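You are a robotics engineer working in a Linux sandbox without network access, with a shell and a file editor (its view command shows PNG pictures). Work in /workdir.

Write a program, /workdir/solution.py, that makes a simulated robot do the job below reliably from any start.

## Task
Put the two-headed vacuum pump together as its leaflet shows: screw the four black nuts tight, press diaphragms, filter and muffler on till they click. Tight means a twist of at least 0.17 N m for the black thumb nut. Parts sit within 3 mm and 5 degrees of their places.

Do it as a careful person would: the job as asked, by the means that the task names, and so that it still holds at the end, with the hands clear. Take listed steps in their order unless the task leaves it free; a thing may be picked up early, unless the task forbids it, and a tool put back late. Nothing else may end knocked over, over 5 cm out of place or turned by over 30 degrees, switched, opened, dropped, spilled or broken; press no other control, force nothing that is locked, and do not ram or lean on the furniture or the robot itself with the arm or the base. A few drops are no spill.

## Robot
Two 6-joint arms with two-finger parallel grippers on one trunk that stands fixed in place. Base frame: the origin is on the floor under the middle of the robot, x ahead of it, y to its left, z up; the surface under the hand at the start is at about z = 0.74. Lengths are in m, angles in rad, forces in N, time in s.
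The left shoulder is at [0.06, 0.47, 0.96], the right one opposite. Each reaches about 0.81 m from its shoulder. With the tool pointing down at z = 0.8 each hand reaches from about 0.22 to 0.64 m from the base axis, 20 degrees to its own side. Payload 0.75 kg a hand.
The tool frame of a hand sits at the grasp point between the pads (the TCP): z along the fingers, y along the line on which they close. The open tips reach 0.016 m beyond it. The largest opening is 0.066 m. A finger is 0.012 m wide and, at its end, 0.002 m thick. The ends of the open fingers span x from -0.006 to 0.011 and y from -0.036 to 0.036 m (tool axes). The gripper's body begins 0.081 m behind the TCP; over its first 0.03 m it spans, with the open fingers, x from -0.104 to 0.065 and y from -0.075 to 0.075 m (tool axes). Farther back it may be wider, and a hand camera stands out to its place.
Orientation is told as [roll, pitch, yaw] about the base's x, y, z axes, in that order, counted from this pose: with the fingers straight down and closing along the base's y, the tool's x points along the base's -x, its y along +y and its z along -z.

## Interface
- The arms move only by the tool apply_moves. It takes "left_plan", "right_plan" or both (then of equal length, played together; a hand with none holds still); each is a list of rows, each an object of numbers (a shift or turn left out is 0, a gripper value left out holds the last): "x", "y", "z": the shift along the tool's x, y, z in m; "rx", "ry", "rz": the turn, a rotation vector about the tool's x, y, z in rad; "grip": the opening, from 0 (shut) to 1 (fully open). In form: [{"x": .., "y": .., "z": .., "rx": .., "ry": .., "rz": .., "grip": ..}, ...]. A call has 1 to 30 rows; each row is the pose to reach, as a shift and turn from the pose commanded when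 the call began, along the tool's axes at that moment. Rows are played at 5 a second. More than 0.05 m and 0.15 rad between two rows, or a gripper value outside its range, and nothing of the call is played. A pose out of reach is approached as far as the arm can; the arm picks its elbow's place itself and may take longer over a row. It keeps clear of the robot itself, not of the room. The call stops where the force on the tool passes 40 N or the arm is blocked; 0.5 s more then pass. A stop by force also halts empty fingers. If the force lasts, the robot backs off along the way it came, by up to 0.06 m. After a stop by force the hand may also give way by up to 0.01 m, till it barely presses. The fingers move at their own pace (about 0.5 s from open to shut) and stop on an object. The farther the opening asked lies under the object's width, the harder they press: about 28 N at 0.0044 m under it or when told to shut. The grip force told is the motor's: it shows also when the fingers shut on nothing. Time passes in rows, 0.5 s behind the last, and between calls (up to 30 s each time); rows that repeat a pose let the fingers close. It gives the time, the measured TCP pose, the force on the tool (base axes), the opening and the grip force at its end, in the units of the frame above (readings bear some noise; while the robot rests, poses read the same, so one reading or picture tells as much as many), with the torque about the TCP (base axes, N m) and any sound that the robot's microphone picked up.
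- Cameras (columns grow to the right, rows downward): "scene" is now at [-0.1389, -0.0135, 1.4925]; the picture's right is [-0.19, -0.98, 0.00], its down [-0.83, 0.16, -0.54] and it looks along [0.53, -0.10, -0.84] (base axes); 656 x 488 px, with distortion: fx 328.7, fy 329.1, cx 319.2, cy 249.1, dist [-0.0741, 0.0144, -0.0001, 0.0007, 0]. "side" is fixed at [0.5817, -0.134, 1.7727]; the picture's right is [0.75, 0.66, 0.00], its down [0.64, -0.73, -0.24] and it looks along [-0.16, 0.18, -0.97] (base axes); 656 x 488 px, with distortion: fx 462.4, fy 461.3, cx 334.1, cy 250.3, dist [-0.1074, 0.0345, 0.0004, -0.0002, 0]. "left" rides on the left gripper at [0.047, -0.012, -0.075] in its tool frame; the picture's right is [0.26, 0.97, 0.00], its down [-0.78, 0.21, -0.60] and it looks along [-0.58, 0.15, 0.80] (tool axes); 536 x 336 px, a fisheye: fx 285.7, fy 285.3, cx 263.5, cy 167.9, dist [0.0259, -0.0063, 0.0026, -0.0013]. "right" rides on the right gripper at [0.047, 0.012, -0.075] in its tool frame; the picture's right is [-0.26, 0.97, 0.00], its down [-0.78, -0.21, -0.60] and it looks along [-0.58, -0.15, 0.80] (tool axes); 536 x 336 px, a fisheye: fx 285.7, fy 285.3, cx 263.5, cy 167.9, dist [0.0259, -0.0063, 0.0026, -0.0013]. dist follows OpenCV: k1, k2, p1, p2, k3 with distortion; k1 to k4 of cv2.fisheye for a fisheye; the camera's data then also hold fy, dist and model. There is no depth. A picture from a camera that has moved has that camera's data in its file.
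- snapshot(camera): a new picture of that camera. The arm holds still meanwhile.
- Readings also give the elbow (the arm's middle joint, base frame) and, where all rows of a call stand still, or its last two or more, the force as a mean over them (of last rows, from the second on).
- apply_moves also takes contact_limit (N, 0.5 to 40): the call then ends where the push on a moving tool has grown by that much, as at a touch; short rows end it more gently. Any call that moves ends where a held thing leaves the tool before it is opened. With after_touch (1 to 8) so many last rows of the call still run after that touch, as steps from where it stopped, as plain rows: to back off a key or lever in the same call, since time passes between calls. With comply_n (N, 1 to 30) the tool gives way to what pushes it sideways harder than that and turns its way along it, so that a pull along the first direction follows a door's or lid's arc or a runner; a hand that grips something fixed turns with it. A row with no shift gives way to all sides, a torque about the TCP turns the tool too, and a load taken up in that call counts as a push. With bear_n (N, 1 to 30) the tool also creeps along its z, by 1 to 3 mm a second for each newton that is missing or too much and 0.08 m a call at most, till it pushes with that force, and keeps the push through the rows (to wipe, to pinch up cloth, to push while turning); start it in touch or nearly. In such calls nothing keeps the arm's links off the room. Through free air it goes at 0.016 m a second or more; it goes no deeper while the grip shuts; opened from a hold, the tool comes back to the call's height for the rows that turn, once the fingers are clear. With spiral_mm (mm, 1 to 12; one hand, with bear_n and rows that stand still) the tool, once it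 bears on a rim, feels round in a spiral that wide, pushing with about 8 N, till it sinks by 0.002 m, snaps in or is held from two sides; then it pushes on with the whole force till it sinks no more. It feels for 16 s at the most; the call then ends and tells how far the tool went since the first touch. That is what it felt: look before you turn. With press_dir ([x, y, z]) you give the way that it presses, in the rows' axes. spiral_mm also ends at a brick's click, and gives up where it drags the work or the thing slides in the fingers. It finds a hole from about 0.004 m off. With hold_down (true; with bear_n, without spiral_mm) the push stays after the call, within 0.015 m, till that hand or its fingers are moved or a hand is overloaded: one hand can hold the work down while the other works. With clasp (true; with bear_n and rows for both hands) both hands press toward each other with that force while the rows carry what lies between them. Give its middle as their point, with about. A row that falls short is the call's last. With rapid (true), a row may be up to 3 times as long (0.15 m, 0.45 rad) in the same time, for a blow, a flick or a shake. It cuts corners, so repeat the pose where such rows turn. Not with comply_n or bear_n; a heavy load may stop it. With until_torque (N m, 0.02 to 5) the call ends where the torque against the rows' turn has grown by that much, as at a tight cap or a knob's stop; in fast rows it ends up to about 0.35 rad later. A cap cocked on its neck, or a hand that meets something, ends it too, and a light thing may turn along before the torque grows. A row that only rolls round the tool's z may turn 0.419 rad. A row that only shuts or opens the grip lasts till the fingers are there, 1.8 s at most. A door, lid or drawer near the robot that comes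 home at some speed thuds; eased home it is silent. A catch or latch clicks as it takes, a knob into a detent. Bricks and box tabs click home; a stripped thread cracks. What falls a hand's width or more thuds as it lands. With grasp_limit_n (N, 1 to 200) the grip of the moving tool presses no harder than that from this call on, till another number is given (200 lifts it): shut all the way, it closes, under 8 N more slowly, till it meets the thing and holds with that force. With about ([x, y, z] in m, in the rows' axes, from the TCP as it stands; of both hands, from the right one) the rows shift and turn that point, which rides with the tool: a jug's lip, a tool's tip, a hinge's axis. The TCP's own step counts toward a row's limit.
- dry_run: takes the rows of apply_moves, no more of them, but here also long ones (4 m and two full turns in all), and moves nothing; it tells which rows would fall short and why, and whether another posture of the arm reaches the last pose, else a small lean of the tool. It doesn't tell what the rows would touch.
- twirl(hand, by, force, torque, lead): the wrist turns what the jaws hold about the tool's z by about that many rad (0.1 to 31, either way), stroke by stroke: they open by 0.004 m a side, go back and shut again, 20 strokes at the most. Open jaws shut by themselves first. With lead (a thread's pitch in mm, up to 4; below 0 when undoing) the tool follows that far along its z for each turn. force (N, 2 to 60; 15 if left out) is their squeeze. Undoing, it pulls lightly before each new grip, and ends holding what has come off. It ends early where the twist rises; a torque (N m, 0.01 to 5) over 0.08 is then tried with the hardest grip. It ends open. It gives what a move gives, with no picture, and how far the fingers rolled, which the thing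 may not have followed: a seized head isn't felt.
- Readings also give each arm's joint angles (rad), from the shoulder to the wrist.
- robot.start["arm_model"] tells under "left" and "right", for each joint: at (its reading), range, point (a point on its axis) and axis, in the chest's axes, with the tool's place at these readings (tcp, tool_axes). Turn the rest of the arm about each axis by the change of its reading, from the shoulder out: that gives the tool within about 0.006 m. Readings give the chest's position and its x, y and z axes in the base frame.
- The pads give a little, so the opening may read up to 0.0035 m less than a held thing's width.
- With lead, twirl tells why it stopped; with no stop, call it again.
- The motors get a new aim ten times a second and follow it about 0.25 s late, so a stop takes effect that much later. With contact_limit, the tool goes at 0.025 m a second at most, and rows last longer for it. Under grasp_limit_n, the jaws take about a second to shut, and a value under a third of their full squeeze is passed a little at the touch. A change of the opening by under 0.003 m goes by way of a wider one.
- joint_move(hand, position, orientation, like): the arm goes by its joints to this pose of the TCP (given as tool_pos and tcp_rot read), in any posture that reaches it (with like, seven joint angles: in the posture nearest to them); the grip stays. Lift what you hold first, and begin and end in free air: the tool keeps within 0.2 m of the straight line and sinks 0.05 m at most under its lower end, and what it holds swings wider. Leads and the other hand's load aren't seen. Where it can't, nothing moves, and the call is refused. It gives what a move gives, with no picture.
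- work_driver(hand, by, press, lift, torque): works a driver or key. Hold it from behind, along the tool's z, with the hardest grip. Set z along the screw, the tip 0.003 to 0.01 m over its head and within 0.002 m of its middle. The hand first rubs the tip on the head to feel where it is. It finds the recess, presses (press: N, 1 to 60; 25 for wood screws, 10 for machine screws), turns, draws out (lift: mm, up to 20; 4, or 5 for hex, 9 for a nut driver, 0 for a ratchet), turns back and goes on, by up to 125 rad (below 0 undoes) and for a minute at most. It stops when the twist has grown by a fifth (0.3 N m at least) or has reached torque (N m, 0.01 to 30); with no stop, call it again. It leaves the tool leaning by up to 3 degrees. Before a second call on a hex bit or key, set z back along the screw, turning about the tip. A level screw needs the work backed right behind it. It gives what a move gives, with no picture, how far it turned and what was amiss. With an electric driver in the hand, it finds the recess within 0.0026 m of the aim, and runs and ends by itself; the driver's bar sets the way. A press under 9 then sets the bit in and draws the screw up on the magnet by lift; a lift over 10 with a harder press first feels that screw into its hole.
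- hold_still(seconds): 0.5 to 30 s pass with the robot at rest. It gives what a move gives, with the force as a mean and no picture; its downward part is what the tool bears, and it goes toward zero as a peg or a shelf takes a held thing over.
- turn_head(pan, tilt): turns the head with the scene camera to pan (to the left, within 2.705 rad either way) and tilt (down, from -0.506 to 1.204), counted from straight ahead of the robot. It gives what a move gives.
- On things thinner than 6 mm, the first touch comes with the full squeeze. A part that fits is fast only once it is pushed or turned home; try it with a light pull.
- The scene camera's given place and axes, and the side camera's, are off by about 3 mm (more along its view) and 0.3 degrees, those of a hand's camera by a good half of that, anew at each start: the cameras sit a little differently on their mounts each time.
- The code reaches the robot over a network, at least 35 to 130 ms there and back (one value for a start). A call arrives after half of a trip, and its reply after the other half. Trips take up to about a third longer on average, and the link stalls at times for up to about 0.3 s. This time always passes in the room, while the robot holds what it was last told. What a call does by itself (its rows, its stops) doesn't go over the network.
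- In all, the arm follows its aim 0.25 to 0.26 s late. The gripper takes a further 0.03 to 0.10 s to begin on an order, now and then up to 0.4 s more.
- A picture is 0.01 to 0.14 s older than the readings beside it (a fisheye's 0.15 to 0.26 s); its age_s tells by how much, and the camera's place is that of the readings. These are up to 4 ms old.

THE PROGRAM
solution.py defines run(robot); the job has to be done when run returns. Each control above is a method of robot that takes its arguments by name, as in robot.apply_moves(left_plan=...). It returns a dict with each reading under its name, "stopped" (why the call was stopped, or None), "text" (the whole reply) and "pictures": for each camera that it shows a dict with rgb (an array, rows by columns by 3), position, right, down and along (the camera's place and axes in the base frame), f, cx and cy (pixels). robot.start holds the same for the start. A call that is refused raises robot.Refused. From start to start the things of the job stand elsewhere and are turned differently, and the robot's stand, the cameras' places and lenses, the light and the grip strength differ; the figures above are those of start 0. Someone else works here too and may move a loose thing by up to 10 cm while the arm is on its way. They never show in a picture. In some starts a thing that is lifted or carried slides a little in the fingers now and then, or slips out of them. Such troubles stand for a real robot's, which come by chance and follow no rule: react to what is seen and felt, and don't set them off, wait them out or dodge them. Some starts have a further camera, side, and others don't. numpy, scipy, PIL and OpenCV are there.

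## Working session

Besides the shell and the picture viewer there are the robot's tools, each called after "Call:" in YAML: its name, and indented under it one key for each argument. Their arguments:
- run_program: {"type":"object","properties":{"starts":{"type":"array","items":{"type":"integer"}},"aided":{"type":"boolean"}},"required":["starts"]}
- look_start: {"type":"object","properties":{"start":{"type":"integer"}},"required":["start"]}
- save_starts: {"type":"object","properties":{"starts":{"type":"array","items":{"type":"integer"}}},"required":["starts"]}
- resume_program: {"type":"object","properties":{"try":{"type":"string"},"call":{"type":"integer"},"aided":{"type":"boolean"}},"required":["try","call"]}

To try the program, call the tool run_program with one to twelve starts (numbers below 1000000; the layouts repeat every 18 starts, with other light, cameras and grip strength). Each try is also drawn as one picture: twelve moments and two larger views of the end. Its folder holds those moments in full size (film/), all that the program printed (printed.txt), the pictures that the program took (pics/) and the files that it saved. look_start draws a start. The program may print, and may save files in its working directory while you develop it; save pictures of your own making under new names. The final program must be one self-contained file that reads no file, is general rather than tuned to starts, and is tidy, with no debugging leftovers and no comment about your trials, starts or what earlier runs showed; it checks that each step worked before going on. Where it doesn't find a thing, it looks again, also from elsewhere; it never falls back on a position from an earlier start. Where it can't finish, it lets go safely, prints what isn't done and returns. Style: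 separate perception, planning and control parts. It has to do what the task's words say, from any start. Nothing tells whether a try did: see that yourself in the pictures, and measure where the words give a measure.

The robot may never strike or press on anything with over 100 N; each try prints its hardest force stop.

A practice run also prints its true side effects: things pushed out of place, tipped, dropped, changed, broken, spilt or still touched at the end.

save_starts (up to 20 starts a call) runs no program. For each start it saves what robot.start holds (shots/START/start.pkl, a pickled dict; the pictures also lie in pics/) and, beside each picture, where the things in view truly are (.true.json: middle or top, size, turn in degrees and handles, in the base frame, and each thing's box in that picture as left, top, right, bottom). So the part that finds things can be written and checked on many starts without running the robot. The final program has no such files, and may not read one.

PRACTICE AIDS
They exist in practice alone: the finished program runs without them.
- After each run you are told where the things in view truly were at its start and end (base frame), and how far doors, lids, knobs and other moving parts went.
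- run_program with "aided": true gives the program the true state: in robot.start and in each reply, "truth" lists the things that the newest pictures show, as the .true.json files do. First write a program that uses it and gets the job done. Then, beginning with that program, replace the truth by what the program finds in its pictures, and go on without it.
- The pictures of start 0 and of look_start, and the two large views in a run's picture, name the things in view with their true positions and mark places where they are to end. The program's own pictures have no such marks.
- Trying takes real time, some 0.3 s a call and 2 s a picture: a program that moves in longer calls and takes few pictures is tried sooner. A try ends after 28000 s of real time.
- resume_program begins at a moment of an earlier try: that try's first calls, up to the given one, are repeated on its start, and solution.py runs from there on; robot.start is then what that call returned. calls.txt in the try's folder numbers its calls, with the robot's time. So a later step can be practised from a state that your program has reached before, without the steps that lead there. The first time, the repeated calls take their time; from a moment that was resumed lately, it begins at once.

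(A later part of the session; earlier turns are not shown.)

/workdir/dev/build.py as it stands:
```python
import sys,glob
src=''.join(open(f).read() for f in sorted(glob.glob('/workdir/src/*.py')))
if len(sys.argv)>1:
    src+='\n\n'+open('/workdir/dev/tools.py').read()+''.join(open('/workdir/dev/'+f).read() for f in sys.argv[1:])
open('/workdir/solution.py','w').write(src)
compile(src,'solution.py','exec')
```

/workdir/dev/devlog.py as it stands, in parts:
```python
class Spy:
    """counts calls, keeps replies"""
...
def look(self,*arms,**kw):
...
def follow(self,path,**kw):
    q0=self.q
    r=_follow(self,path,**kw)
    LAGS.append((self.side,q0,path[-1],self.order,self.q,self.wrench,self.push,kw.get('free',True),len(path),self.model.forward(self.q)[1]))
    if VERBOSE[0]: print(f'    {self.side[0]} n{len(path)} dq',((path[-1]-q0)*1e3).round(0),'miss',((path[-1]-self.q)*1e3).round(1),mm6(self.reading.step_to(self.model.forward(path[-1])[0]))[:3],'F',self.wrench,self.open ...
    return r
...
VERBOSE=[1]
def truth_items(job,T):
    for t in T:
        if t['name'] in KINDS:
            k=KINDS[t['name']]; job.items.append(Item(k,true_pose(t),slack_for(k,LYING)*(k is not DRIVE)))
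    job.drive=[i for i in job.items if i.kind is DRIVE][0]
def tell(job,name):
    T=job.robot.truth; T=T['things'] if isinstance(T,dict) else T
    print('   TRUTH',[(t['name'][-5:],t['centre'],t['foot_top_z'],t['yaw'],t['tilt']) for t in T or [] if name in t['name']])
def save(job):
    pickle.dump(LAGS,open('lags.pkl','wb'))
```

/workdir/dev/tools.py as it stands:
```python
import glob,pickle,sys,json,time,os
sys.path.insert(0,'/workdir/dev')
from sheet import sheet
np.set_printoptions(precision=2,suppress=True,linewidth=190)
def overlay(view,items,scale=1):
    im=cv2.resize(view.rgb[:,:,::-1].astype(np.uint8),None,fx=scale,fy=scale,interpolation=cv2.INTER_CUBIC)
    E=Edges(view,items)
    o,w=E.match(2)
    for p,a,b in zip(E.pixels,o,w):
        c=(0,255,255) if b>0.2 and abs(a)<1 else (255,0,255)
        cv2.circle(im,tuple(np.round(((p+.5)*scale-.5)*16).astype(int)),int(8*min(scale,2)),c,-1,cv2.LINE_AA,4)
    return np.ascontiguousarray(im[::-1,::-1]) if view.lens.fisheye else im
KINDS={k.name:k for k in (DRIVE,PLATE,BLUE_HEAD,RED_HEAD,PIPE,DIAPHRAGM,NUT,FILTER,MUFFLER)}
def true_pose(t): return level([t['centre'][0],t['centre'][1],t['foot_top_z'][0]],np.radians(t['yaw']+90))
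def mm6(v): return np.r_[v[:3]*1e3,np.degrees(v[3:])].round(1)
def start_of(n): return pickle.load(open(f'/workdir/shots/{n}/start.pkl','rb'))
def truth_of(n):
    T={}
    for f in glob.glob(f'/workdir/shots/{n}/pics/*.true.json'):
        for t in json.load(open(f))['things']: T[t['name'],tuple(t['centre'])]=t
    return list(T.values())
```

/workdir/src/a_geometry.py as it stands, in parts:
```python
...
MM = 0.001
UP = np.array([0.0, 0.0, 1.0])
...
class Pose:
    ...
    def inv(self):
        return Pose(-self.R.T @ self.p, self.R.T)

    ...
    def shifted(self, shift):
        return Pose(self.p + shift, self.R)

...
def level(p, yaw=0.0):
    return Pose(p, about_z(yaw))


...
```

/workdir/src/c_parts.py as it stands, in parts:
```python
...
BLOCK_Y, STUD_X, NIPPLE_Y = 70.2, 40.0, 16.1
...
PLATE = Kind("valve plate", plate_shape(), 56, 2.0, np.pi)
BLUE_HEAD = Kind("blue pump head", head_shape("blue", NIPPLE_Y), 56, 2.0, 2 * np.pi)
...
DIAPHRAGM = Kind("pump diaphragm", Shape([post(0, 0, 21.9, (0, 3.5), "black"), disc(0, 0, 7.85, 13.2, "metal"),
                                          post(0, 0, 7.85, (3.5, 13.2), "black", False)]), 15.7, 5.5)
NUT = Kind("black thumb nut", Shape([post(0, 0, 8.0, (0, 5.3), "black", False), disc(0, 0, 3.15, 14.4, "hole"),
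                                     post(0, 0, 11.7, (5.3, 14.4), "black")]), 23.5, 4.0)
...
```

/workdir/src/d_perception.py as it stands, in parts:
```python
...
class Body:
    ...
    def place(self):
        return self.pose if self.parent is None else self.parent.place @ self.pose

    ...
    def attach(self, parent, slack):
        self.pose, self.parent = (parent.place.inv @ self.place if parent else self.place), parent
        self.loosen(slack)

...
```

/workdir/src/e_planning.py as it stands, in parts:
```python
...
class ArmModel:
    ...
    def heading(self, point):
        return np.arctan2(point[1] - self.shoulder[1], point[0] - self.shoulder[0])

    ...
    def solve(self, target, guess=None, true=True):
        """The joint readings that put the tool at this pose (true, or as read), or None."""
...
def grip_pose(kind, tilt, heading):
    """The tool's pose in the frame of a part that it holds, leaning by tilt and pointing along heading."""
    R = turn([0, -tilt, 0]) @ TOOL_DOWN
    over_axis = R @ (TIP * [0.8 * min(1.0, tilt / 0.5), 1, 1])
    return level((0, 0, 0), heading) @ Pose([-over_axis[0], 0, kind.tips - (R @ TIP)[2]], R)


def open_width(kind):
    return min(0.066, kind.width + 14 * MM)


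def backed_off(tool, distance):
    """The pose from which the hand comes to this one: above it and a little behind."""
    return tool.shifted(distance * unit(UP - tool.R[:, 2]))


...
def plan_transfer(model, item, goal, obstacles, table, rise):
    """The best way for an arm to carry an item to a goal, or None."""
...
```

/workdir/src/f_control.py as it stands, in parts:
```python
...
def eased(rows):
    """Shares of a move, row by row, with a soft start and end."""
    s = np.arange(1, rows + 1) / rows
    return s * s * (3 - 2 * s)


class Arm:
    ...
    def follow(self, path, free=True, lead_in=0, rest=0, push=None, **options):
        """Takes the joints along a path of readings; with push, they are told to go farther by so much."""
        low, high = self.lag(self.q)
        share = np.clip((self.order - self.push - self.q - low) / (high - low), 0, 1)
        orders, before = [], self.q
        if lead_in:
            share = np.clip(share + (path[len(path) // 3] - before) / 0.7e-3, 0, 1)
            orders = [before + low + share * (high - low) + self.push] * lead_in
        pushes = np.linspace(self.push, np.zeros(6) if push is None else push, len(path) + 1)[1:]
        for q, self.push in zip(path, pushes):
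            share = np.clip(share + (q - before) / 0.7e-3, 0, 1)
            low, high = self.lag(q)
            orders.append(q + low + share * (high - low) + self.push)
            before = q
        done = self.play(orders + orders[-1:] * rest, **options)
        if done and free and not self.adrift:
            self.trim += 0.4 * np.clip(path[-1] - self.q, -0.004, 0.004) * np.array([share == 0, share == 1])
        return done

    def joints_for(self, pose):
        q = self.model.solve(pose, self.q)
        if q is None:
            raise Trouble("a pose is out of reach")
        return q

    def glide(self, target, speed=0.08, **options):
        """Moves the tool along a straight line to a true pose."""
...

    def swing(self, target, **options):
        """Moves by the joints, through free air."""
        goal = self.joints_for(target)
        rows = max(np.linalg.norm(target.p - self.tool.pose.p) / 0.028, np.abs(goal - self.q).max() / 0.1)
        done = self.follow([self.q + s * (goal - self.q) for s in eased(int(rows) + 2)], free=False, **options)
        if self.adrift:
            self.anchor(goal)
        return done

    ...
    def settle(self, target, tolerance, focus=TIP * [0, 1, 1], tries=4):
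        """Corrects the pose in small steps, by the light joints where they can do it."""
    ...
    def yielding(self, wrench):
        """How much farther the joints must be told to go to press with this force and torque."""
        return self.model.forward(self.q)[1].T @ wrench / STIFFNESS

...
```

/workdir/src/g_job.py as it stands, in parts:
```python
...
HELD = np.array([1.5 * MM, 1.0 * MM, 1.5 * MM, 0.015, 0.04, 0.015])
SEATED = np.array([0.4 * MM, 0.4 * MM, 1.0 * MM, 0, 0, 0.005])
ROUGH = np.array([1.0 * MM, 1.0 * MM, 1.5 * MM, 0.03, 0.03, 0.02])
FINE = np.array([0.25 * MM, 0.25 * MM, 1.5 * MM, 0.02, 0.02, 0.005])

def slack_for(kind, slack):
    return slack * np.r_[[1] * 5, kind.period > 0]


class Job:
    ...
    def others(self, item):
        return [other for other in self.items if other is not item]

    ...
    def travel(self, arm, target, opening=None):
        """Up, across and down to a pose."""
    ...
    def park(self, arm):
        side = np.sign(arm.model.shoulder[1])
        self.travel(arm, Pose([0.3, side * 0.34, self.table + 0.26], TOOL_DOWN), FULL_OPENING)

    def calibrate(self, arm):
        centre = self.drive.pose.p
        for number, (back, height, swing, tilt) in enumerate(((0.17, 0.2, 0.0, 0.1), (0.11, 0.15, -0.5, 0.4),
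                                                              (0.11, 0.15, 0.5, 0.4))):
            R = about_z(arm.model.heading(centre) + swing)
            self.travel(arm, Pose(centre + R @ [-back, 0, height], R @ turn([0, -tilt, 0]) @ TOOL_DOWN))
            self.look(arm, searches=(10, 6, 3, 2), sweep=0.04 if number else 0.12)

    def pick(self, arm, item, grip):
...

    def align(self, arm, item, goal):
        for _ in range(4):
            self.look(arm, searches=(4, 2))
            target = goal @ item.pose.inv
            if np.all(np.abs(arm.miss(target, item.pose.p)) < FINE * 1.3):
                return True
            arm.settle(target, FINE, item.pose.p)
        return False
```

Call:
run_program:
  starts: [2]

```text
start 2: the program ran to its end; ended at 71 s after 79 calls; force stops 0; side effects: none; picture: runs/009_start2/film.png
truly, at the start (base frame, m): valve plate middle [0.562, 0.126, 0.745], turned -87.0 degrees; blue pump head middle [0.536, -0.295, 0.752], turned -52.0 degrees; valve plate middle [0.559, -0.192, 0.745], turned -96.0 degrees; red pump head middle [0.555, 0.225, 0.752], turned -102.0 degrees; link pipe middle [0.419, -0.005, 0.753], turned -73.0 degrees; pump diaphragm middle [0.659, 0.138, 0.747], turned -66.0 degrees; black thumb nut middle [0.416, 0.098, 0.747], turned -106.0 degrees; black thumb nut middle [0.327, 0.085, 0.747], turned -85.0 degrees; pump diaphragm middle [0.658, -0.21, 0.747], turned -109.0 degrees; black thumb nut middle [0.35, -0.019, 0.747], turned -127.0 degrees; black thumb nut middle [0.416, -0.23, 0.747], turned -123.0 degrees; inlet filter middle [0.621, -0.306, 0.76], turned -91.0 degrees; exhaust muffler middle [0.699, 0.257, 0.755], turned -116.0 degrees; pump drive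 middle [0.54, -0.025, 0.79], turned -90.0 degrees
truly, at the end (base frame, m): valve plate middle [0.562, 0.126, 0.745], turned -87.0 degrees; blue pump head middle [0.536, -0.295, 0.752], turned -52.0 degrees; valve plate middle [0.559, -0.192, 0.745], turned -96.0 degrees; red pump head middle [0.555, 0.225, 0.752], turned -102.0 degrees; link pipe middle [0.419, -0.005, 0.753], turned -73.0 degrees; pump diaphragm middle [0.659, 0.138, 0.747], turned -66.0 degrees; black thumb nut middle [0.416, 0.098, 0.747], turned -106.0 degrees; black thumb nut middle [0.327, 0.085, 0.747], turned -85.0 degrees; pump diaphragm middle [0.658, -0.21, 0.747], turned -109.0 degrees; black thumb nut middle [0.35, -0.019, 0.747], turned -127.0 degrees; black thumb nut middle [0.416, -0.23, 0.747], turned -123.0 degrees; inlet filter middle [0.621, -0.306, 0.76], turned -91.0 degrees; exhaust muffler middle [0.699, 0.257, 0.755], turned -116.0 degrees; pump drive middle [0.54, -0.025, 0.79], turned -90.0 degrees; vacuum pump leaflet middle [0.809, -0.024, 0.873], turned -88.0 degrees; cup stem middle [0.56, -0.445, 0.769], turned 90.0 degrees
9  56.1   0.6 -26.2  -1. ] F [ 6.7   6.3  -1.4  -0.18  0.23 -0.02] 54.4
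x-.4 [13.7 -1.  17.1] [ 1. 33.  2.] q [ -2.    3.9  55.8   0.6 -26.2  -1.1] F [ 6.8   4.9  -1.8  -0.22  0.26 -0.04] 55.2
x-.4 [13.6 -1.  17. ] [ 1. 33.  2.] q [ -1.9   3.7  55.6   0.6 -26.1  -1. ] F [-1.7  -1.7  -4.3   0.11 -0.17 -0.01] 56.0
x-.4 [13.  -1.  16.5] [ 1. 31.  2.] q [ -2.    3.8  53.5   0.6 -26.1  -1.1] F [-8.7  -6.1  -5.8   0.14 -0.21 -0.02] 56.9
x-.4 [12.7 -1.1 16.2] [ 1. 29.  2.] q [ -2.1   3.5  53.2   0.5 -26.7  -1.1] F [-6.7  -5.   -4.2   0.14 -0.17  0.02] 57.7
x-.4 [12.7 -1.1 15.4] [ 1. 31.  2.] q [ -2.1   3.1  51.    0.5 -22.8  -1.1] F [-7.1  -6.   -5.3   0.14 -0.26  0.  ] 58.5
x-.4 [12.5 -1.1 15.2] [ 1. 29.  2.] q [ -2.1   2.9  50.4   0.5 -22.5  -1.1] F [-6.7  -4.2  -4.7   0.15 -0.19 -0.01] 59.3
x-.4 [10.  -0.9 12.7] [ 1. 24.  2.] q [ -1.8   2.7  41.4   0.6 -19.5  -1. ] F [-9.7  -7.3  -4.2   0.19 -0.22 -0.01] 60.1
x-.4 [ 9.8 -0.9 12.4] [ 1. 24.  2.] q [ -1.8   2.5  40.8   0.6 -19.4  -1. ] F [-9.6  -7.4  -4.2   0.16 -0.23  0.01] 60.9
x-.4 [ 8.8 -1.  11.2] [ 1. 22.  2.] q [ -2.    3.1  35.1   0.5 -15.8  -1.1] F [-10.2   -7.7   -2.9    0.14  -0.21   0.  ] 61.7
x-.4 [ 8.6 -1.  11. ] [ 1. 21.  2.] q [ -2.    2.9  34.9   0.5 -16.1  -1. ] F [-8.4  -7.1  -2.7   0.11 -0.12  0.03] 62.5
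x-.4 [ 7.4 -1.   9.7] [ 1. 19.  2.] q [ -1.9   3.   29.8   0.5 -13.8  -1. ] F [-12.9   -9.2   -2.5    0.16  -0.22  -0.02] 63.3
x-.4 [ 7.1 -1.   9.5] [ 1. 17.  2.] q [ -2.    3.   28.8   0.5 -13.6  -1.1] F [-12.1   -9.    -3.1    0.18  -0.22   0.03] 64.1
rz [ 7.  -1.   9.4] [ 1. 17.  2.] q [ -1.9   3.1  28.4   0.5 -13.8  -1. ] F [-3.7  -2.8  -1.3   0.11 -0.19 -0.02] 65.0
rz [ 7.3 -1.   9.4] [ 1. 19.  2.] q [ -2.    3.   28.4   0.5 -12.3  -1.1] F [-11.1   -8.7   -3.3    0.16  -0.22   0.01] 65.8
rz [ 7.  -0.9  9.2] [-1. 17.  2.] q [ -2.    3.1  27.7   1.4 -12.7  -1.2] F [-5.9  -4.    0.   -0.02  0.01  0.03] 66.6
rz [ 6.8 -0.9  9.2] [-1. 17.  2.] q [ -2.    3.4  27.3   1.4 -12.9  -1.2] F [-6.   -4.4  -0.5   0.02 -0.01  0.01] 67.4
rz [ 6.7 -0.5  9.3] [-2. 17.  4.] q [ -1.9   3.8  26.6   3.2 -13.    0.4] F [-1.4   0.3   0.9  -0.27  0.16  0.04] 68.2
rz [ 6.5 -0.2  9.3] [-3. 15.  7.] q [ -2.    3.7  26.9   4.9 -14.3   1.5] F [ 0.7   0.8   1.2  -0.26  0.18  0.08] 69.0
rz [ 6.3 -0.8  9.6] [-3. 14.  7.] q [ -3.    3.8  27.6   5.  -16.4   1. ] F [ 7.5   6.8   2.8  -0.25  0.15  0.04] 69.8
rz [ 6.5 -0.9  9.6] [-3. 14.  7.] q [ -3.3   3.7  28.    4.9 -16.3   0.9] F [-0.1   0.5   0.6  -0.11  0.02  0.04] 70.6
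```

```bash
cd /workdir; cat runs/009_start2/printed.txt
```

```text
zero [0.4 0.1 1.5] [1. 0. 2.] q [ 0.2  0.7  4.  -0.2 -5.1  1.1] F [ 0.9   1.8   4.8  -0.23  0.22  0.  ] 5.5
zero [ 0.5 -0.   1.7] [1. 0. 2.] q [ 0.   0.7  5.  -0.2 -6.1  1.1] F [ 0.9   2.8   4.6  -0.24  0.2  -0.03] 6.3
zero [ 0.9 -0.1  2.1] [1. 0. 2.] q [-0.1  0.7  6.1 -0.3 -5.9  1. ] F [-0.2   0.5   4.3  -0.19  0.18 -0.01] 7.1
zero [ 1.  -0.2  2.3] [1. 2. 2.] q [-0.3  1.3  6.  -0.3 -5.6  0.9] F [ 0.4   0.5   4.2  -0.2   0.17 -0.01] 7.9
zero [ 1.4 -0.2  2.7] [1. 2. 2.] q [-0.3  1.4  6.9 -0.3 -5.5  0.9] F [-0.4  -0.8   4.   -0.16  0.14 -0.01] 8.7
zero [ 1.6 -0.3  2.9] [1. 2. 2.] q [-0.3  1.5  7.4 -0.3 -5.4  0.9] F [-2.2  -0.1   4.3  -0.16  0.1   0.  ] 9.5
zero5 [ 1.5 -0.5  3.2] [1. 3. 2.] q [-0.7  2.3  7.  -0.4 -5.6  0.7] F [-1.   -1.    3.4  -0.15  0.12 -0.03] 11.1
zero5 [ 1.7 -0.5  3.5] [1. 3. 2.] q [-0.9  2.6  7.7 -0.1 -6.4  0.6] F [-5.4  -4.3   1.9  -0.01  0.02 -0.02] 12.8
zero5 [ 2.  -0.6  4.1] [-1.  5.  2.] q [-1.5  3.5  8.1  1.1 -6.1  0. ] F [-5.5  -4.8   2.4  -0.01  0.01  0.01] 14.4
hold [ 2.  -0.6  4.3] [-1.  5.  2.] q [-1.5  3.9  8.   1.1 -6.1  0. ] F [-5.4  -3.7   2.4   0.02 -0.03  0.  ] 15.7
hold [ 2.  -0.8  4.5] [-1.  5.  2.] q [-1.7  4.2  8.   1.1 -6.3 -0.1] F [-6.4  -2.7   2.3   0.01  0.02 -0.01] 17.0
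hold [ 2.1 -0.6  4.5] [-1.  5.  2.] q [-1.5  4.2  8.1  1.1 -6.3  0. ] F [-4.6  -3.5   1.5  -0.01  0.02 -0.01] 18.3
y+.3 [ 2.1 -0.7  4.6] [-1.  5.  2.] q [-1.6  4.2  8.3  1.1 -6.3 -0. ] F [-4.5  -4.1   0.8   0.   -0.01 -0.06] 19.1
y+.3 [ 2.2 -0.7  4.8] [-1.  5.  2.] q [-1.6  4.6  8.4  1.1 -6.5 -0. ] F [-1.9  -2.1   2.4  -0.07  0.06  0.  ] 19.9
y+.3 [ 3.5 -0.8  5.8] [-1. 10.  2.] q [-1.8  4.9 11.6  1.  -5.3 -0.1] F [ 6.7   4.8   3.3  -0.18  0.21 -0.01] 20.7
y+.3 [ 3.7 -0.9  6. ] [-1. 10.  2.] q [-1.8  4.4 13.2  1.  -6.4 -0.1] F [ 1.    1.    1.8  -0.05  0.05 -0.01] 21.5
y+.3 [ 3.8 -0.8  6.1] [-1. 10.  2.] q [-1.7  4.5 13.4  1.1 -6.4 -0.1] F [ 2.1   0.7   2.3  -0.05  0.06  0.  ] 22.3
y+.3 [ 3.8 -0.3  6.3] [-1. 10.  2.] q [-0.8  4.8 13.4  1.  -6.6  0.4] F [ 4.9   2.7   2.8  -0.09  0.15 -0.02] 23.1
y+.3 [ 3.7 -0.1  6.5] [-1. 12.  2.] q [-0.6  5.6 12.7  1.1 -6.5  0.5] F [ 3.9   3.5   3.1  -0.11  0.14 -0.01] 23.9
y+.3 [ 3.8 -0.1  6.6] [-1. 12.  2.] q [-0.5  5.6 13.   1.1 -6.5  0.6] F [ 4.3   2.4   1.   -0.04  0.18  0.01] 24.8
y+.3 [ 4.  -0.   6.8] [-1. 12.  2.] q [-0.4  5.6 13.6  1.1 -6.9  0.6] F [ 3.5   2.    2.5  -0.06  0.14  0.02] 25.6
y+.3 [4.1 0.  6.8] [ 1. 12.  2.] q [ 0.   5.7 13.8  0.3 -6.9  0.9] F [ 3.5   2.6   2.7  -0.13  0.16  0.  ] 26.4
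y+.3 [4.2 0.1 6.9] [ 1. 12. -0.] q [ 0.2  5.7 14.1  0.2 -6.9  0.1] F [ 3.    1.5   1.7  -0.11  0.12  0.06] 27.2
y+.3 [4.2 0.8 7.3] [-1. 14.  2.] q [ 1.   6.6 13.8  1.1 -6.8  1.8] F [ 7.5   5.9   3.   -0.2   0.27  0.02] 28.0
y+.3 [4.5 1.7 8.1] [-1. 12.  2.] q [  2.7   6.1  17.6   1.2 -11.2   2.6] F [ 7.4   5.2   4.2  -0.19  0.24  0.04] 28.8
y+.3 [4.7 2.4 8. ] [-1. 14.  2.] q [  4.    6.   17.6   0.7 -10.4   4.3] F [ 8.1   4.9   3.9  -0.1   0.23  0.01] 29.6
y-.3 [4.8 2.5 8.2] [-1. 14.  2.] q [  4.3   6.1  18.1   0.5 -10.4   4.5] F [4.5  3.8  2.   0.   0.08 0.01] 30.4
y-.3 [4.9 2.5 8.3] [-1. 14.  2.] q [  4.4   6.1  18.4   0.5 -10.4   4.6] F [4.7  3.5  2.3  0.02 0.08 0.02] 31.2
y-.3 [5.  2.5 8.4] [-1. 14.  2.] q [  4.4   5.9  19.    0.5 -11.2   4.6] F [ 0.1  -1.    0.8   0.07  0.   -0.02] 32.0
y-.3 [5.  2.5 8.4] [-1. 14.  2.] q [  4.4   5.9  19.    0.5 -11.2   4.6] F [-7.6  -6.5  -1.3   0.18 -0.15  0.  ] 32.9
y-.3 [4.9 2.5 8.3] [-1. 14.  2.] q [  4.3   6.2  18.1   0.5 -10.5   4.5] F [-7.2  -5.7  -1.2   0.11 -0.14 -0.01] 33.7
y-.3 [4.9 2.5 8.3] [-1. 14.  2.] q [  4.3   6.2  18.1   0.5 -10.5   4.5] F [-1.6  -0.2   0.6   0.02 -0.03 -0.02] 34.5
y-.3 [4.8 2.3 8.3] [-1. 14.  2.] q [  4.    6.3  18.1   0.7 -10.5   4.3] F [-1.8  -0.4   0.4   0.03 -0.04  0.  ] 35.3
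y-.3 [4.9 2.3 8.4] [-1. 14.  2.] q [  4.    6.4  18.1   0.7 -10.6   4.3] F [-1.2  -0.5  -0.1   0.04 -0.05  0.  ] 36.1
y-.3 [4.8 1.8 8.3] [-1. 14.  2.] q [  3.    6.4  17.9   0.5 -10.6   3.9] F [-7.   -4.8  -1.2   0.16 -0.13 -0.01] 37.0
y-.3 [5.  1.8 8.7] [-1. 14.  2.] q [  3.    6.8  18.5   0.5 -10.8   3.9] F [-2.2  -1.5  -0.2   0.04 -0.02 -0.02] 37.8
y-.3 [5.9 1.6 9.5] [-1. 17.  2.] q [  2.8   6.9  21.4   0.4 -10.9   3.8] F [ 8.3   6.3   2.5  -0.2   0.25 -0.05] 38.6
y-.3 [6.1 0.9 9.7] [-1. 17.  2.] q [  1.5   7.   21.8   0.8 -10.8   2.1] F [-1.1   0.    0.    0.   -0.09 -0.02] 39.6
y-.3 [6.2 0.2 9.9] [ 1. 17.  2.] q [  0.5   6.9  22.7  -0.1 -11.7   1.2] F [-5.8  -2.8  -1.    0.08 -0.2  -0.02] 40.4
y-.3 [6.2 0.2 9.8] [-1. 17.  2.] q [  0.2   7.   22.1   0.8 -10.8   0.9] F [-4.5  -3.8  -1.9   0.05 -0.14 -0.04] 41.2
x+.4 [6.2 0.1 9.8] [ 1. 17.  2.] q [  0.2   7.   22.   -0.1 -10.9   1.1] F [2.3  3.3  0.3  0.   0.   0.02] 42.1
x+.4 [ 6.7  0.  10.2] [ 1. 19.  2.] q [  0.1   7.   23.6  -0.1 -10.9   1.1] F [10.3   7.9   1.9  -0.18  0.19 -0.04] 42.9
x+.4 [ 6.8  0.2 10.2] [ 1. 19.  2.] q [  0.3   6.7  24.1  -0.1 -10.6   1.2] F [ 8.8   7.2   2.3  -0.15  0.18 -0.01] 43.7
x+.4 [ 7.   0.1 10.2] [ 1. 19.  2.] q [  0.3   6.3  25.2  -0.1 -11.3   1.2] F [ 8.8   6.1   2.3  -0.15  0.18  0.  ] 44.5
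x+.4 [ 8.  -0.1 11.8] [ 1. 23.  2.] q [ -0.2   6.9  29.6   0.3 -14.    0.9] F [ 9.3   7.9   0.7  -0.18  0.19 -0.01] 45.3
x+.4 [ 8.2 -0.1 11.9] [ 1. 23.  2.] q [ -0.2   7.   30.    0.3 -14.    0.8] F [10.8   8.2   2.   -0.19  0.16 -0.01] 46.1
x+.4 [ 8.3 -0.2 12. ] [ 1. 23.  2.] q [ -0.4   7.1  30.2   0.3 -14.    0.8] F [ 8.5   7.6   1.   -0.19  0.2  -0.01] 46.9
x+.4 [ 8.5 -0.2 12.4] [ 1. 23.  2.] q [ -0.4   6.1  33.5   0.3 -17.5   0.8] F [ 9.7   9.1   1.9  -0.23  0.19 -0.01] 47.7
x+.4 [ 9.2 -0.3 13.1] [ 1. 24.  2.] q [ -0.5   6.4  35.6   0.2 -17.5   0.7] F [10.6   9.4   2.3  -0.17  0.2  -0.04] 48.7
x+.4 [10.1 -0.3 14.2] [ 1. 26.  2.] q [ -0.7   6.5  39.6   0.6 -19.6  -0.4] F [10.    9.2   1.5  -0.2   0.23 -0.03] 49.5
x+.4 [10.9 -0.7 14.8] [ 1. 28.  2.] q [ -1.4   6.2  42.7   0.7 -20.3  -0.8] F [12.6  10.1   1.1  -0.22  0.24 -0.02] 50.4
x+.4 [12.6 -0.6 16.7] [ 1. 31.  2.] q [ -1.2   5.5  50.8   0.8 -24.8  -0.7] F [13.6  11.7   0.2  -0.23  0.16 -0.03] 51.2
x+.4 [13.6 -0.9 17.4] [ 1. 33.  2.] q [ -1.8   5.5  53.6   0.6 -24.7  -1. ] F [14.9  12.8  -0.2  -0.19  0.15  0.04] 52.0
x+.4 [13.6 -0.9 17.3] [ 1. 33.  2.] q [ -1.7   4.7  54.7   0.6 -25.6  -0.9] F [14.2  12.1  -0.4  -0.16  0.17  0.02] 52.8
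x-.4 [13.7 -1.  17.3] [ 1. 33.  2.] q [ -1.9   4.6  54.9   0.6 -25.5  -1. ] F [12.2   9.4   0.   -0.17  0.2   0.03] 53.6
x-.4 [13.8 -1.  17.2] [ 1. 33.  2.] q [ -1.9   3.9  56.1   0.6 -26.2  -1. ] F [ 6.7   6.3  -1.4  -0.18  0.23 -0.02] 54.4
x-.4 [13.7 -1.  17.1] [ 1. 33.  2.] q [ -2.    3.9  55.8   0.6 -26.2  -1.1] F [ 6.8   4.9  -1.8  -0.22  0.26 -0.04] 55.2
x-.4 [13.6 -1.  17. ] [ 1. 33.  2.] q [ -1.9   3.7  55.6   0.6 -26.1  -1. ] F [-1.7  -1.7  -4.3   0.11 -0.17 -0.01] 56.0
x-.4 [13.  -1.  16.5] [ 1. 31.  2.] q [ -2.    3.8  53.5   0.6 -26.1  -1.1] F [-8.7  -6.1  -5.8   0.14 -0.21 -0.02] 56.9
x-.4 [12.7 -1.1 16.2] [ 1. 29.  2.] q [ -2.1   3.5  53.2   0.5 -26.7  -1.1] F [-6.7  -5.   -4.2   0.14 -0.17  0.02] 57.7
x-.4 [12.7 -1.1 15.4] [ 1. 31.  2.] q [ -2.1   3.1  51.    0.5 -22.8  -1.1] F [-7.1  -6.   -5.3   0.14 -0.26  0.  ] 58.5
x-.4 [12.5 -1.1 15.2] [ 1. 29.  2.] q [ -2.1   2.9  50.4   0.5 -22.5  -1.1] F [-6.7  -4.2  -4.7   0.15 -0.19 -0.01] 59.3
x-.4 [10.  -0.9 12.7] [ 1. 24.  2.] q [ -1.8   2.7  41.4   0.6 -19.5  -1. ] F [-9.7  -7.3  -4.2   0.19 -0.22 -0.01] 60.1
x-.4 [ 9.8 -0.9 12.4] [ 1. 24.  2.] q [ -1.8   2.5  40.8   0.6 -19.4  -1. ] F [-9.6  -7.4  -4.2   0.16 -0.23  0.01] 60.9
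x-.4 [ 8.8 -1.  11.2] [ 1. 22.  2.] q [ -2.    3.1  35.1   0.5 -15.8  -1.1] F [-10.2   -7.7   -2.9    0.14  -0.21   0.  ] 61.7
x-.4 [ 8.6 -1.  11. ] [ 1. 21.  2.] q [ -2.    2.9  34.9   0.5 -16.1  -1. ] F [-8.4  -7.1  -2.7   0.11 -0.12  0.03] 62.5
x-.4 [ 7.4 -1.   9.7] [ 1. 19.  2.] q [ -1.9   3.   29.8   0.5 -13.8  -1. ] F [-12.9   -9.2   -2.5    0.16  -0.22  -0.02] 63.3
x-.4 [ 7.1 -1.   9.5] [ 1. 17.  2.] q [ -2.    3.   28.8   0.5 -13.6  -1.1] F [-12.1   -9.    -3.1    0.18  -0.22   0.03] 64.1
rz [ 7.  -1.   9.4] [ 1. 17.  2.] q [ -1.9   3.1  28.4   0.5 -13.8  -1. ] F [-3.7  -2.8  -1.3   0.11 -0.19 -0.02] 65.0
rz [ 7.3 -1.   9.4] [ 1. 19.  2.] q [ -2.    3.   28.4   0.5 -12.3  -1.1] F [-11.1   -8.7   -3.3    0.16  -0.22   0.01] 65.8
rz [ 7.  -0.9  9.2] [-1. 17.  2.] q [ -2.    3.1  27.7   1.4 -12.7  -1.2] F [-5.9  -4.    0.   -0.02  0.01  0.03] 66.6
rz [ 6.8 -0.9  9.2] [-1. 17.  2.] q [ -2.    3.4  27.3   1.4 -12.9  -1.2] F [-6.   -4.4  -0.5   0.02 -0.01  0.01] 67.4
rz [ 6.7 -0.5  9.3] [-2. 17.  4.] q [ -1.9   3.8  26.6   3.2 -13.    0.4] F [-1.4   0.3   0.9  -0.27  0.16  0.04] 68.2
rz [ 6.5 -0.2  9.3] [-3. 15.  7.] q [ -2.    3.7  26.9   4.9 -14.3   1.5] F [ 0.7   0.8   1.2  -0.26  0.18  0.08] 69.0
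rz [ 6.3 -0.8  9.6] [-3. 14.  7.] q [ -3.    3.8  27.6   5.  -16.4   1. ] F [ 7.5   6.8   2.8  -0.25  0.15  0.04] 69.8
rz [ 6.5 -0.9  9.6] [-3. 14.  7.] q [ -3.3   3.7  28.    4.9 -16.3   0.9] F [-0.1   0.5   0.6  -0.11  0.02  0.04] 70.6
```

```bash
cd /workdir
python3 - <<'EOF'
s=open('src/f_control.py').read()
s=s.replace("self.trim += 0.4 * np.clip(path[-1] - self.q, -0.004, 0.004)","self.trim += 0.15 * np.clip(path[-1] - self.q, -0.005, 0.005)")
s=s.replace('''    def swing(self, target''','''    def trace(self, poses, **options):
        """Moves the tool through these true poses, one a row."""
        path = [self.q]
        for pose in poses:
            path.append(self.joints_for(pose, path[-1]))
        return self.follow(path[1:], **options)

    def swing(self, target''')
s=s.replace('''    def joints_for(self, pose):
        q = self.model.solve(pose, self.q)''','''    def joints_for(self, pose, near=None):
        q = self.model.solve(pose, self.q if near is None else near)''')
s=s.replace("tries=4","tries=3")
open('src/f_control.py','w').write(s)
s=open('src/g_job.py').read()
s=s.replace("FINE = np.array([0.25 * MM, 0.25 * MM, 1.5 * MM, 0.02, 0.02, 0.005])","FINE = np.array([0.6 * MM, 0.6 * MM, 2.0 * MM, 0.025, 0.025, 0.01])")
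s=s.replace("ROUGH = np.array([1.0 * MM, 1.0 * MM, 1.5 * MM, 0.03, 0.03, 0.02])","ROUGH = np.array([1.5 * MM, 1.5 * MM, 1.5 * MM, 0.03, 0.03, 0.03])")
a=s.index('    def align(')
s=s[:a]+'''    def enter(self, arm, item, goal, mouth):
        """Brings a held part over its pins and lowers it till it has passed their ends, mouth above the goal."""
        def tool_at(height):
            return goal.shifted(height * UP) @ item.pose.inv

        self.travel(arm, tool_at(mouth + 0.012))
        for _ in range(6):
            self.look(arm)
            arm.glide(tool_at(mouth + 4 * MM), 0.03, lead_in=1, rest=1)
            self.look(arm, searches=(4, 2))
            arm.settle(tool_at(mouth + 3 * MM), FINE, item.pose.p)
            arm.glide(tool_at(mouth - 7 * MM), 0.015, free=False, lead_in=1, rest=1)
            self.look(arm, searches=(4, 2))
            if item.place.p[2] - goal.p[2] < mouth - 2.5 * MM:
                return True
            arm.glide(tool_at(mouth + 9 * MM), 0.04, free=False, lead_in=1, rest=1)
        return False

    def release(self, arm, item, goal):
        arm.follow([arm.q] * 2, free=False)
        arm.grip(open_width(item.kind))
        item.attach(self.drive, slack_for(item.kind, SEATED))
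        item.pose = self.drive.pose.inv @ goal
        arm.glide(backed_off(arm.tool.pose, 0.04), 0.06, free=False, lead_in=1, rest=1)
        self.look(arm)
'''
open('src/g_job.py','w').write(s)
EOF
cat > dev/x3.py <<'EOF'

def run(robot):
    robot=Spy(robot); job=Job(robot); VERBOSE[0]=0
    T=robot.start['truth']; truth_items(job,T['things'] if isinstance(T,dict) else T)
    L,R=job.arms['left'],job.arms['right']
    job.park(L); job.calibrate(R)
    arm=R
    def seat(x,y,z): return job.drive.pose@level(np.array([x,y,z])*MM)
    try:
      for kind,z,top in((DIAPHRAGM,61.5,68),(PLATE,66,100),(BLUE_HEAD,76,100)):
        it=min([i for i in job.items if i.kind is kind],key=lambda i:i.pose.p[1])
        P=plan_transfer(arm.model,it,seat(0,-BLOCK_Y,z),job.others(it),0.74,0.04); print(kind.name,P.cost,180-np.degrees(P.grip.lean))
        job.pick(arm,it,P.grip); print('width',arm.opening)
        print('entered',job.enter(arm,it,P.goal,(top-z)*MM))
        arm.glide(P.goal@it.pose.inv,0.03,free=False,push=arm.yielding(np.array([0,0,-4,0,0,0])),rest=1); job.look(arm)
        job.release(arm,it,P.goal); tell(job,kind.name); print(it.pose.p*1e3)
      it=min([i for i in job.items if i.kind is NUT],key=lambda i:i.pose.p[1])
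      stud=seat(40,-BLOCK_Y,88); tilt=0.45; az=arm.model.heading(stud.p); A=0.7
      grip=grip_pose(NUT,tilt,0); it.pose=level(it.pose.p,arm.model.heading(it.pose.p))
      job.pick(arm,it,grip); print('width',arm.opening)
      def at(h,z): return level(stud.p+z*UP,az+h)
      job.travel(arm,at(A,.024)@it.pose.inv); job.look(arm)
      arm.glide(at(A,.016)@it.pose.inv,0.03,lead_in=1,rest=1); job.look(arm)
      arm.settle(at(A,.015)@it.pose.inv,FINE,it.pose.p); job.look(arm)
      def nut():
          T=robot.truth; T=T['things'] if isinstance(T,dict) else T
          return [(t['centre'],t['foot_top_z'],t['yaw'],t['tilt']) for t in T if 'nut' in t['name'] and t['centre'][2]>0.78 or 'drive' in t['name']]
      print(nut()); VERBOSE[0]=1
      arm.glide(at(A,.005)@it.pose.inv,0.015,free=False,lead_in=1,rest=1); job.look(arm); print(nut())
      print('CHECKPOINT',robot.n)
      for k in range(14):
          z=it.place.p[2]-stud.p[2]; hold=it.pose.inv
          arm.trace([at(A-2*A*s,z-.004)@hold for s in eased(14)],free=False,rest=1); job.look(arm); print('STROKE',k,nut())
          z=it.place.p[2]-stud.p[2]
          arm.grip(0.032); it.attach(job.drive,slack_for(NUT,SEATED)); it.pose=job.drive.pose.inv@at(A,z)
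          arm.trace([at(-A+2*A*s,z)@grip for s in eased(14)],free=False,rest=1); job.look(arm); print('   back',nut(),it.pose.p*1e3)
          arm.grip(0.0); it.attach(arm.tool,slack_for(NUT,HELD))
    finally: save(job)
EOF
python3 dev/build.py devlog.py x3.py
```

```text
(no output)
```

Call:
run_program:
  starts: [12]
  aided: true

```text
start 12: the program ran to its end; ended at 315 s after 193 calls; force stops 0; side effects: head nut is still touched; picture: runs/010_start12/film.png
truly, at the start (base frame, m): valve plate middle [0.542, 0.153, 0.745], turned -100.0 degrees; blue pump head middle [0.507, -0.283, 0.752], turned -98.0 degrees; valve plate middle [0.519, -0.201, 0.745], turned -86.0 degrees; red pump head middle [0.57, 0.243, 0.752], turned -81.0 degrees; link pipe middle [0.443, -0.04, 0.753], turned -88.0 degrees; pump diaphragm middle [0.64, 0.161, 0.747], turned -94.0 degrees; black thumb nut middle [0.341, -0.016, 0.747], turned -115.0 degrees; black thumb nut middle [0.439, 0.068, 0.747], turned -93.0 degrees; pump diaphragm middle [0.67, -0.189, 0.747], turned -82.0 degrees; black thumb nut middle [0.395, -0.126, 0.747], turned -60.0 degrees; black thumb nut middle [0.306, -0.064, 0.747], turned -64.0 degrees; inlet filter middle [0.606, -0.307, 0.76], turned -122.0 degrees; exhaust muffler middle [0.664, 0.254, 0.755], turned -76.0 degrees; pump drive middle [0.54, -0.025, 0.79], turned -90.0 degrees
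truly, at the end (base frame, m): valve plate middle [0.542, 0.153, 0.745], turned -100.0 degrees; blue pump head middle [0.544, -0.096, 0.828], turned -89.0 degrees; valve plate middle [0.544, -0.096, 0.811], turned -89.0 degrees; red pump head middle [0.57, 0.243, 0.752], turned -81.0 degrees; link pipe middle [0.443, -0.04, 0.753], turned -88.0 degrees; pump diaphragm middle [0.64, 0.161, 0.747], turned -94.0 degrees; black thumb nut middle [0.341, -0.016, 0.747], turned -115.0 degrees; black thumb nut middle [0.439, 0.068, 0.747], turned -93.0 degrees; pump diaphragm middle [0.543, -0.095, 0.808], turned -105.0 degrees; black thumb nut middle [0.583, -0.095, 0.838], turned -92.0 degrees; black thumb nut middle [0.306, -0.064, 0.747], turned -64.0 degrees; inlet filter middle [0.606, -0.307, 0.76], turned -122.0 degrees; exhaust muffler middle [0.664, 0.254, 0.755], turned -76.0 degrees; pump drive middle [0.542, -0.025, 0.79], turned -89.0 degrees; vacuum pump leaflet middle [0.811, -0.022, 0.873], turned -89.0 degrees; cup stem middle [0.6, -0.445, 0.769], turned 90.0 degrees
 0)]
    r n14 dq [ -199.    27.   -62.   699.    53. -1803.] miss [ 0.4 -0.2 -4.   5.6  1.9 -2.3] [-0.1  1.4  1.8] F [-27.5  -14.2   -1.1    0.05  -0.34  -0.15] 0.0325
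 look v061 c118 t287.1 r jump [-1.  -0.3  0.1  0.  -0.1 -0.2] off [-5.4  1.5 -0.8 -0.4 -0.9 -1.3] head186:0.75 plat39:0.49 pipe26:0.92 diap49:0.94 nut41:0.95 nut99:0.67 muff23:0.96 driv70:0.71
   back [([0.582, -0.095, 0.839], [0.831, 0.846], 72.0, 0), ([0.541, -0.025, 0.79], [0.74, 0.84], -89.0, 0)] [ 40.53 -70.42  91.41]
    r n14 dq [ 198.  -14.   39. -685.  -39. 1798.] miss [  0.1  13.3 -14.5   3.    9.8   6.8] [-0.3  0.2 -4. ] F [-22.9  -19.7    2.7    0.05  -0.29   0.16] 0.0225
 look v062 c120 t293.3 r jump [-0.3 -0.2  0.1 -0.1 -0.1 -0.1] off [-3.2  5.2  1.6  0.1 -1.7 -0.7] head149:0.79 nut75:0.67 filt80:0.89 driv55:0.87 | held [ 4.8 -2.  19. ] at [ 40.7 -70.3  91.8  -0.1  -1.9  -3.7] sd [0.5 0.2 0.8 0.8 1.  0. ]
STROKE 12 [([0.582, -0.095, 0.838], [0.831, 0.846], -10.0, 0), ([0.541, -0.025, 0.79], [0.74, 0.84], -89.0, 0)]
    r n14 dq [ -198.    24.   -51.   692.    41. -1793.] miss [-0.1 -4.6  4.7  3.8 -2.  -5.2] [-0.3  0.4  1.6] F [-26.8  -14.6   -1.4    0.16  -0.28  -0.16] 0.0313
 look v063 c122 t300.4 r jump [-0.7 -0.4  0.2 -0.  -0.  -0.2] off [-5.1  1.4 -0.8 -0.4 -0.8 -1.4] head191:0.73 plat37:0.49 pipe24:0.88 diap41:0.95 nut41:0.98 nut95:0.74 muff23:0.91 driv56:0.84
   back [([0.582, -0.095, 0.838], [0.831, 0.846], -10.0, 0), ([0.541, -0.025, 0.79], [0.74, 0.84], -89.0, 0)] [ 40.47 -70.38  91.16]
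    r n14 dq [ 197.  -15.   41. -692.  -37. 1800.] miss [-0.8  5.5 -0.2  4.9  0.6  1.2] [-0.8 -0.3 -3.8] F [-22.3  -20.7    2.7    0.28  -0.39   0.17] 0.0229
 look v064 c124 t306.7 r jump [-0.6 -0.1  0.2 -0.  -0.1 -0.1] off [-3.4  5.2  1.8  0.2 -1.8 -0.7] head147:0.79 nut75:0.56 filt80:0.89 driv47:0.89 | held [ 6.  -1.9 18.9] at [ 40.6 -70.1  91.6  -0.1  -1.6  -4.1] sd [0.5 0.2 0.7 0.8 1.1 0. ]
STROKE 13 [([0.582, -0.095, 0.838], [0.831, 0.846], -91.0, 0), ([0.541, -0.025, 0.79], [0.74, 0.84], -89.0, 0)]
    r n14 dq [ -199.    19.   -41.   698.    36. -1803.] miss [ 1.5 -4.4 -0.1  0.4  1.2  2.1] [-0.4  1.   2.8] F [-27.1  -13.9    0.2    0.05  -0.34  -0.11] 0.0318
 look v065 c126 t313.7 r jump [-0.9 -0.2  0.2  0.  -0.1 -0.3] off [-5.4  1.5 -0.7 -0.4 -0.9 -1.5] head187:0.78 plat39:0.51 pipe21:0.95 diap44:0.98 nut41:0.95 nut96:0.71 muff23:0.96 driv67:0.81
   back [([0.582, -0.095, 0.838], [0.831, 0.846], -91.0, 0), ([0.541, -0.025, 0.79], [0.74, 0.84], -89.0, 0)] [ 40.6  -70.47  90.97]
```

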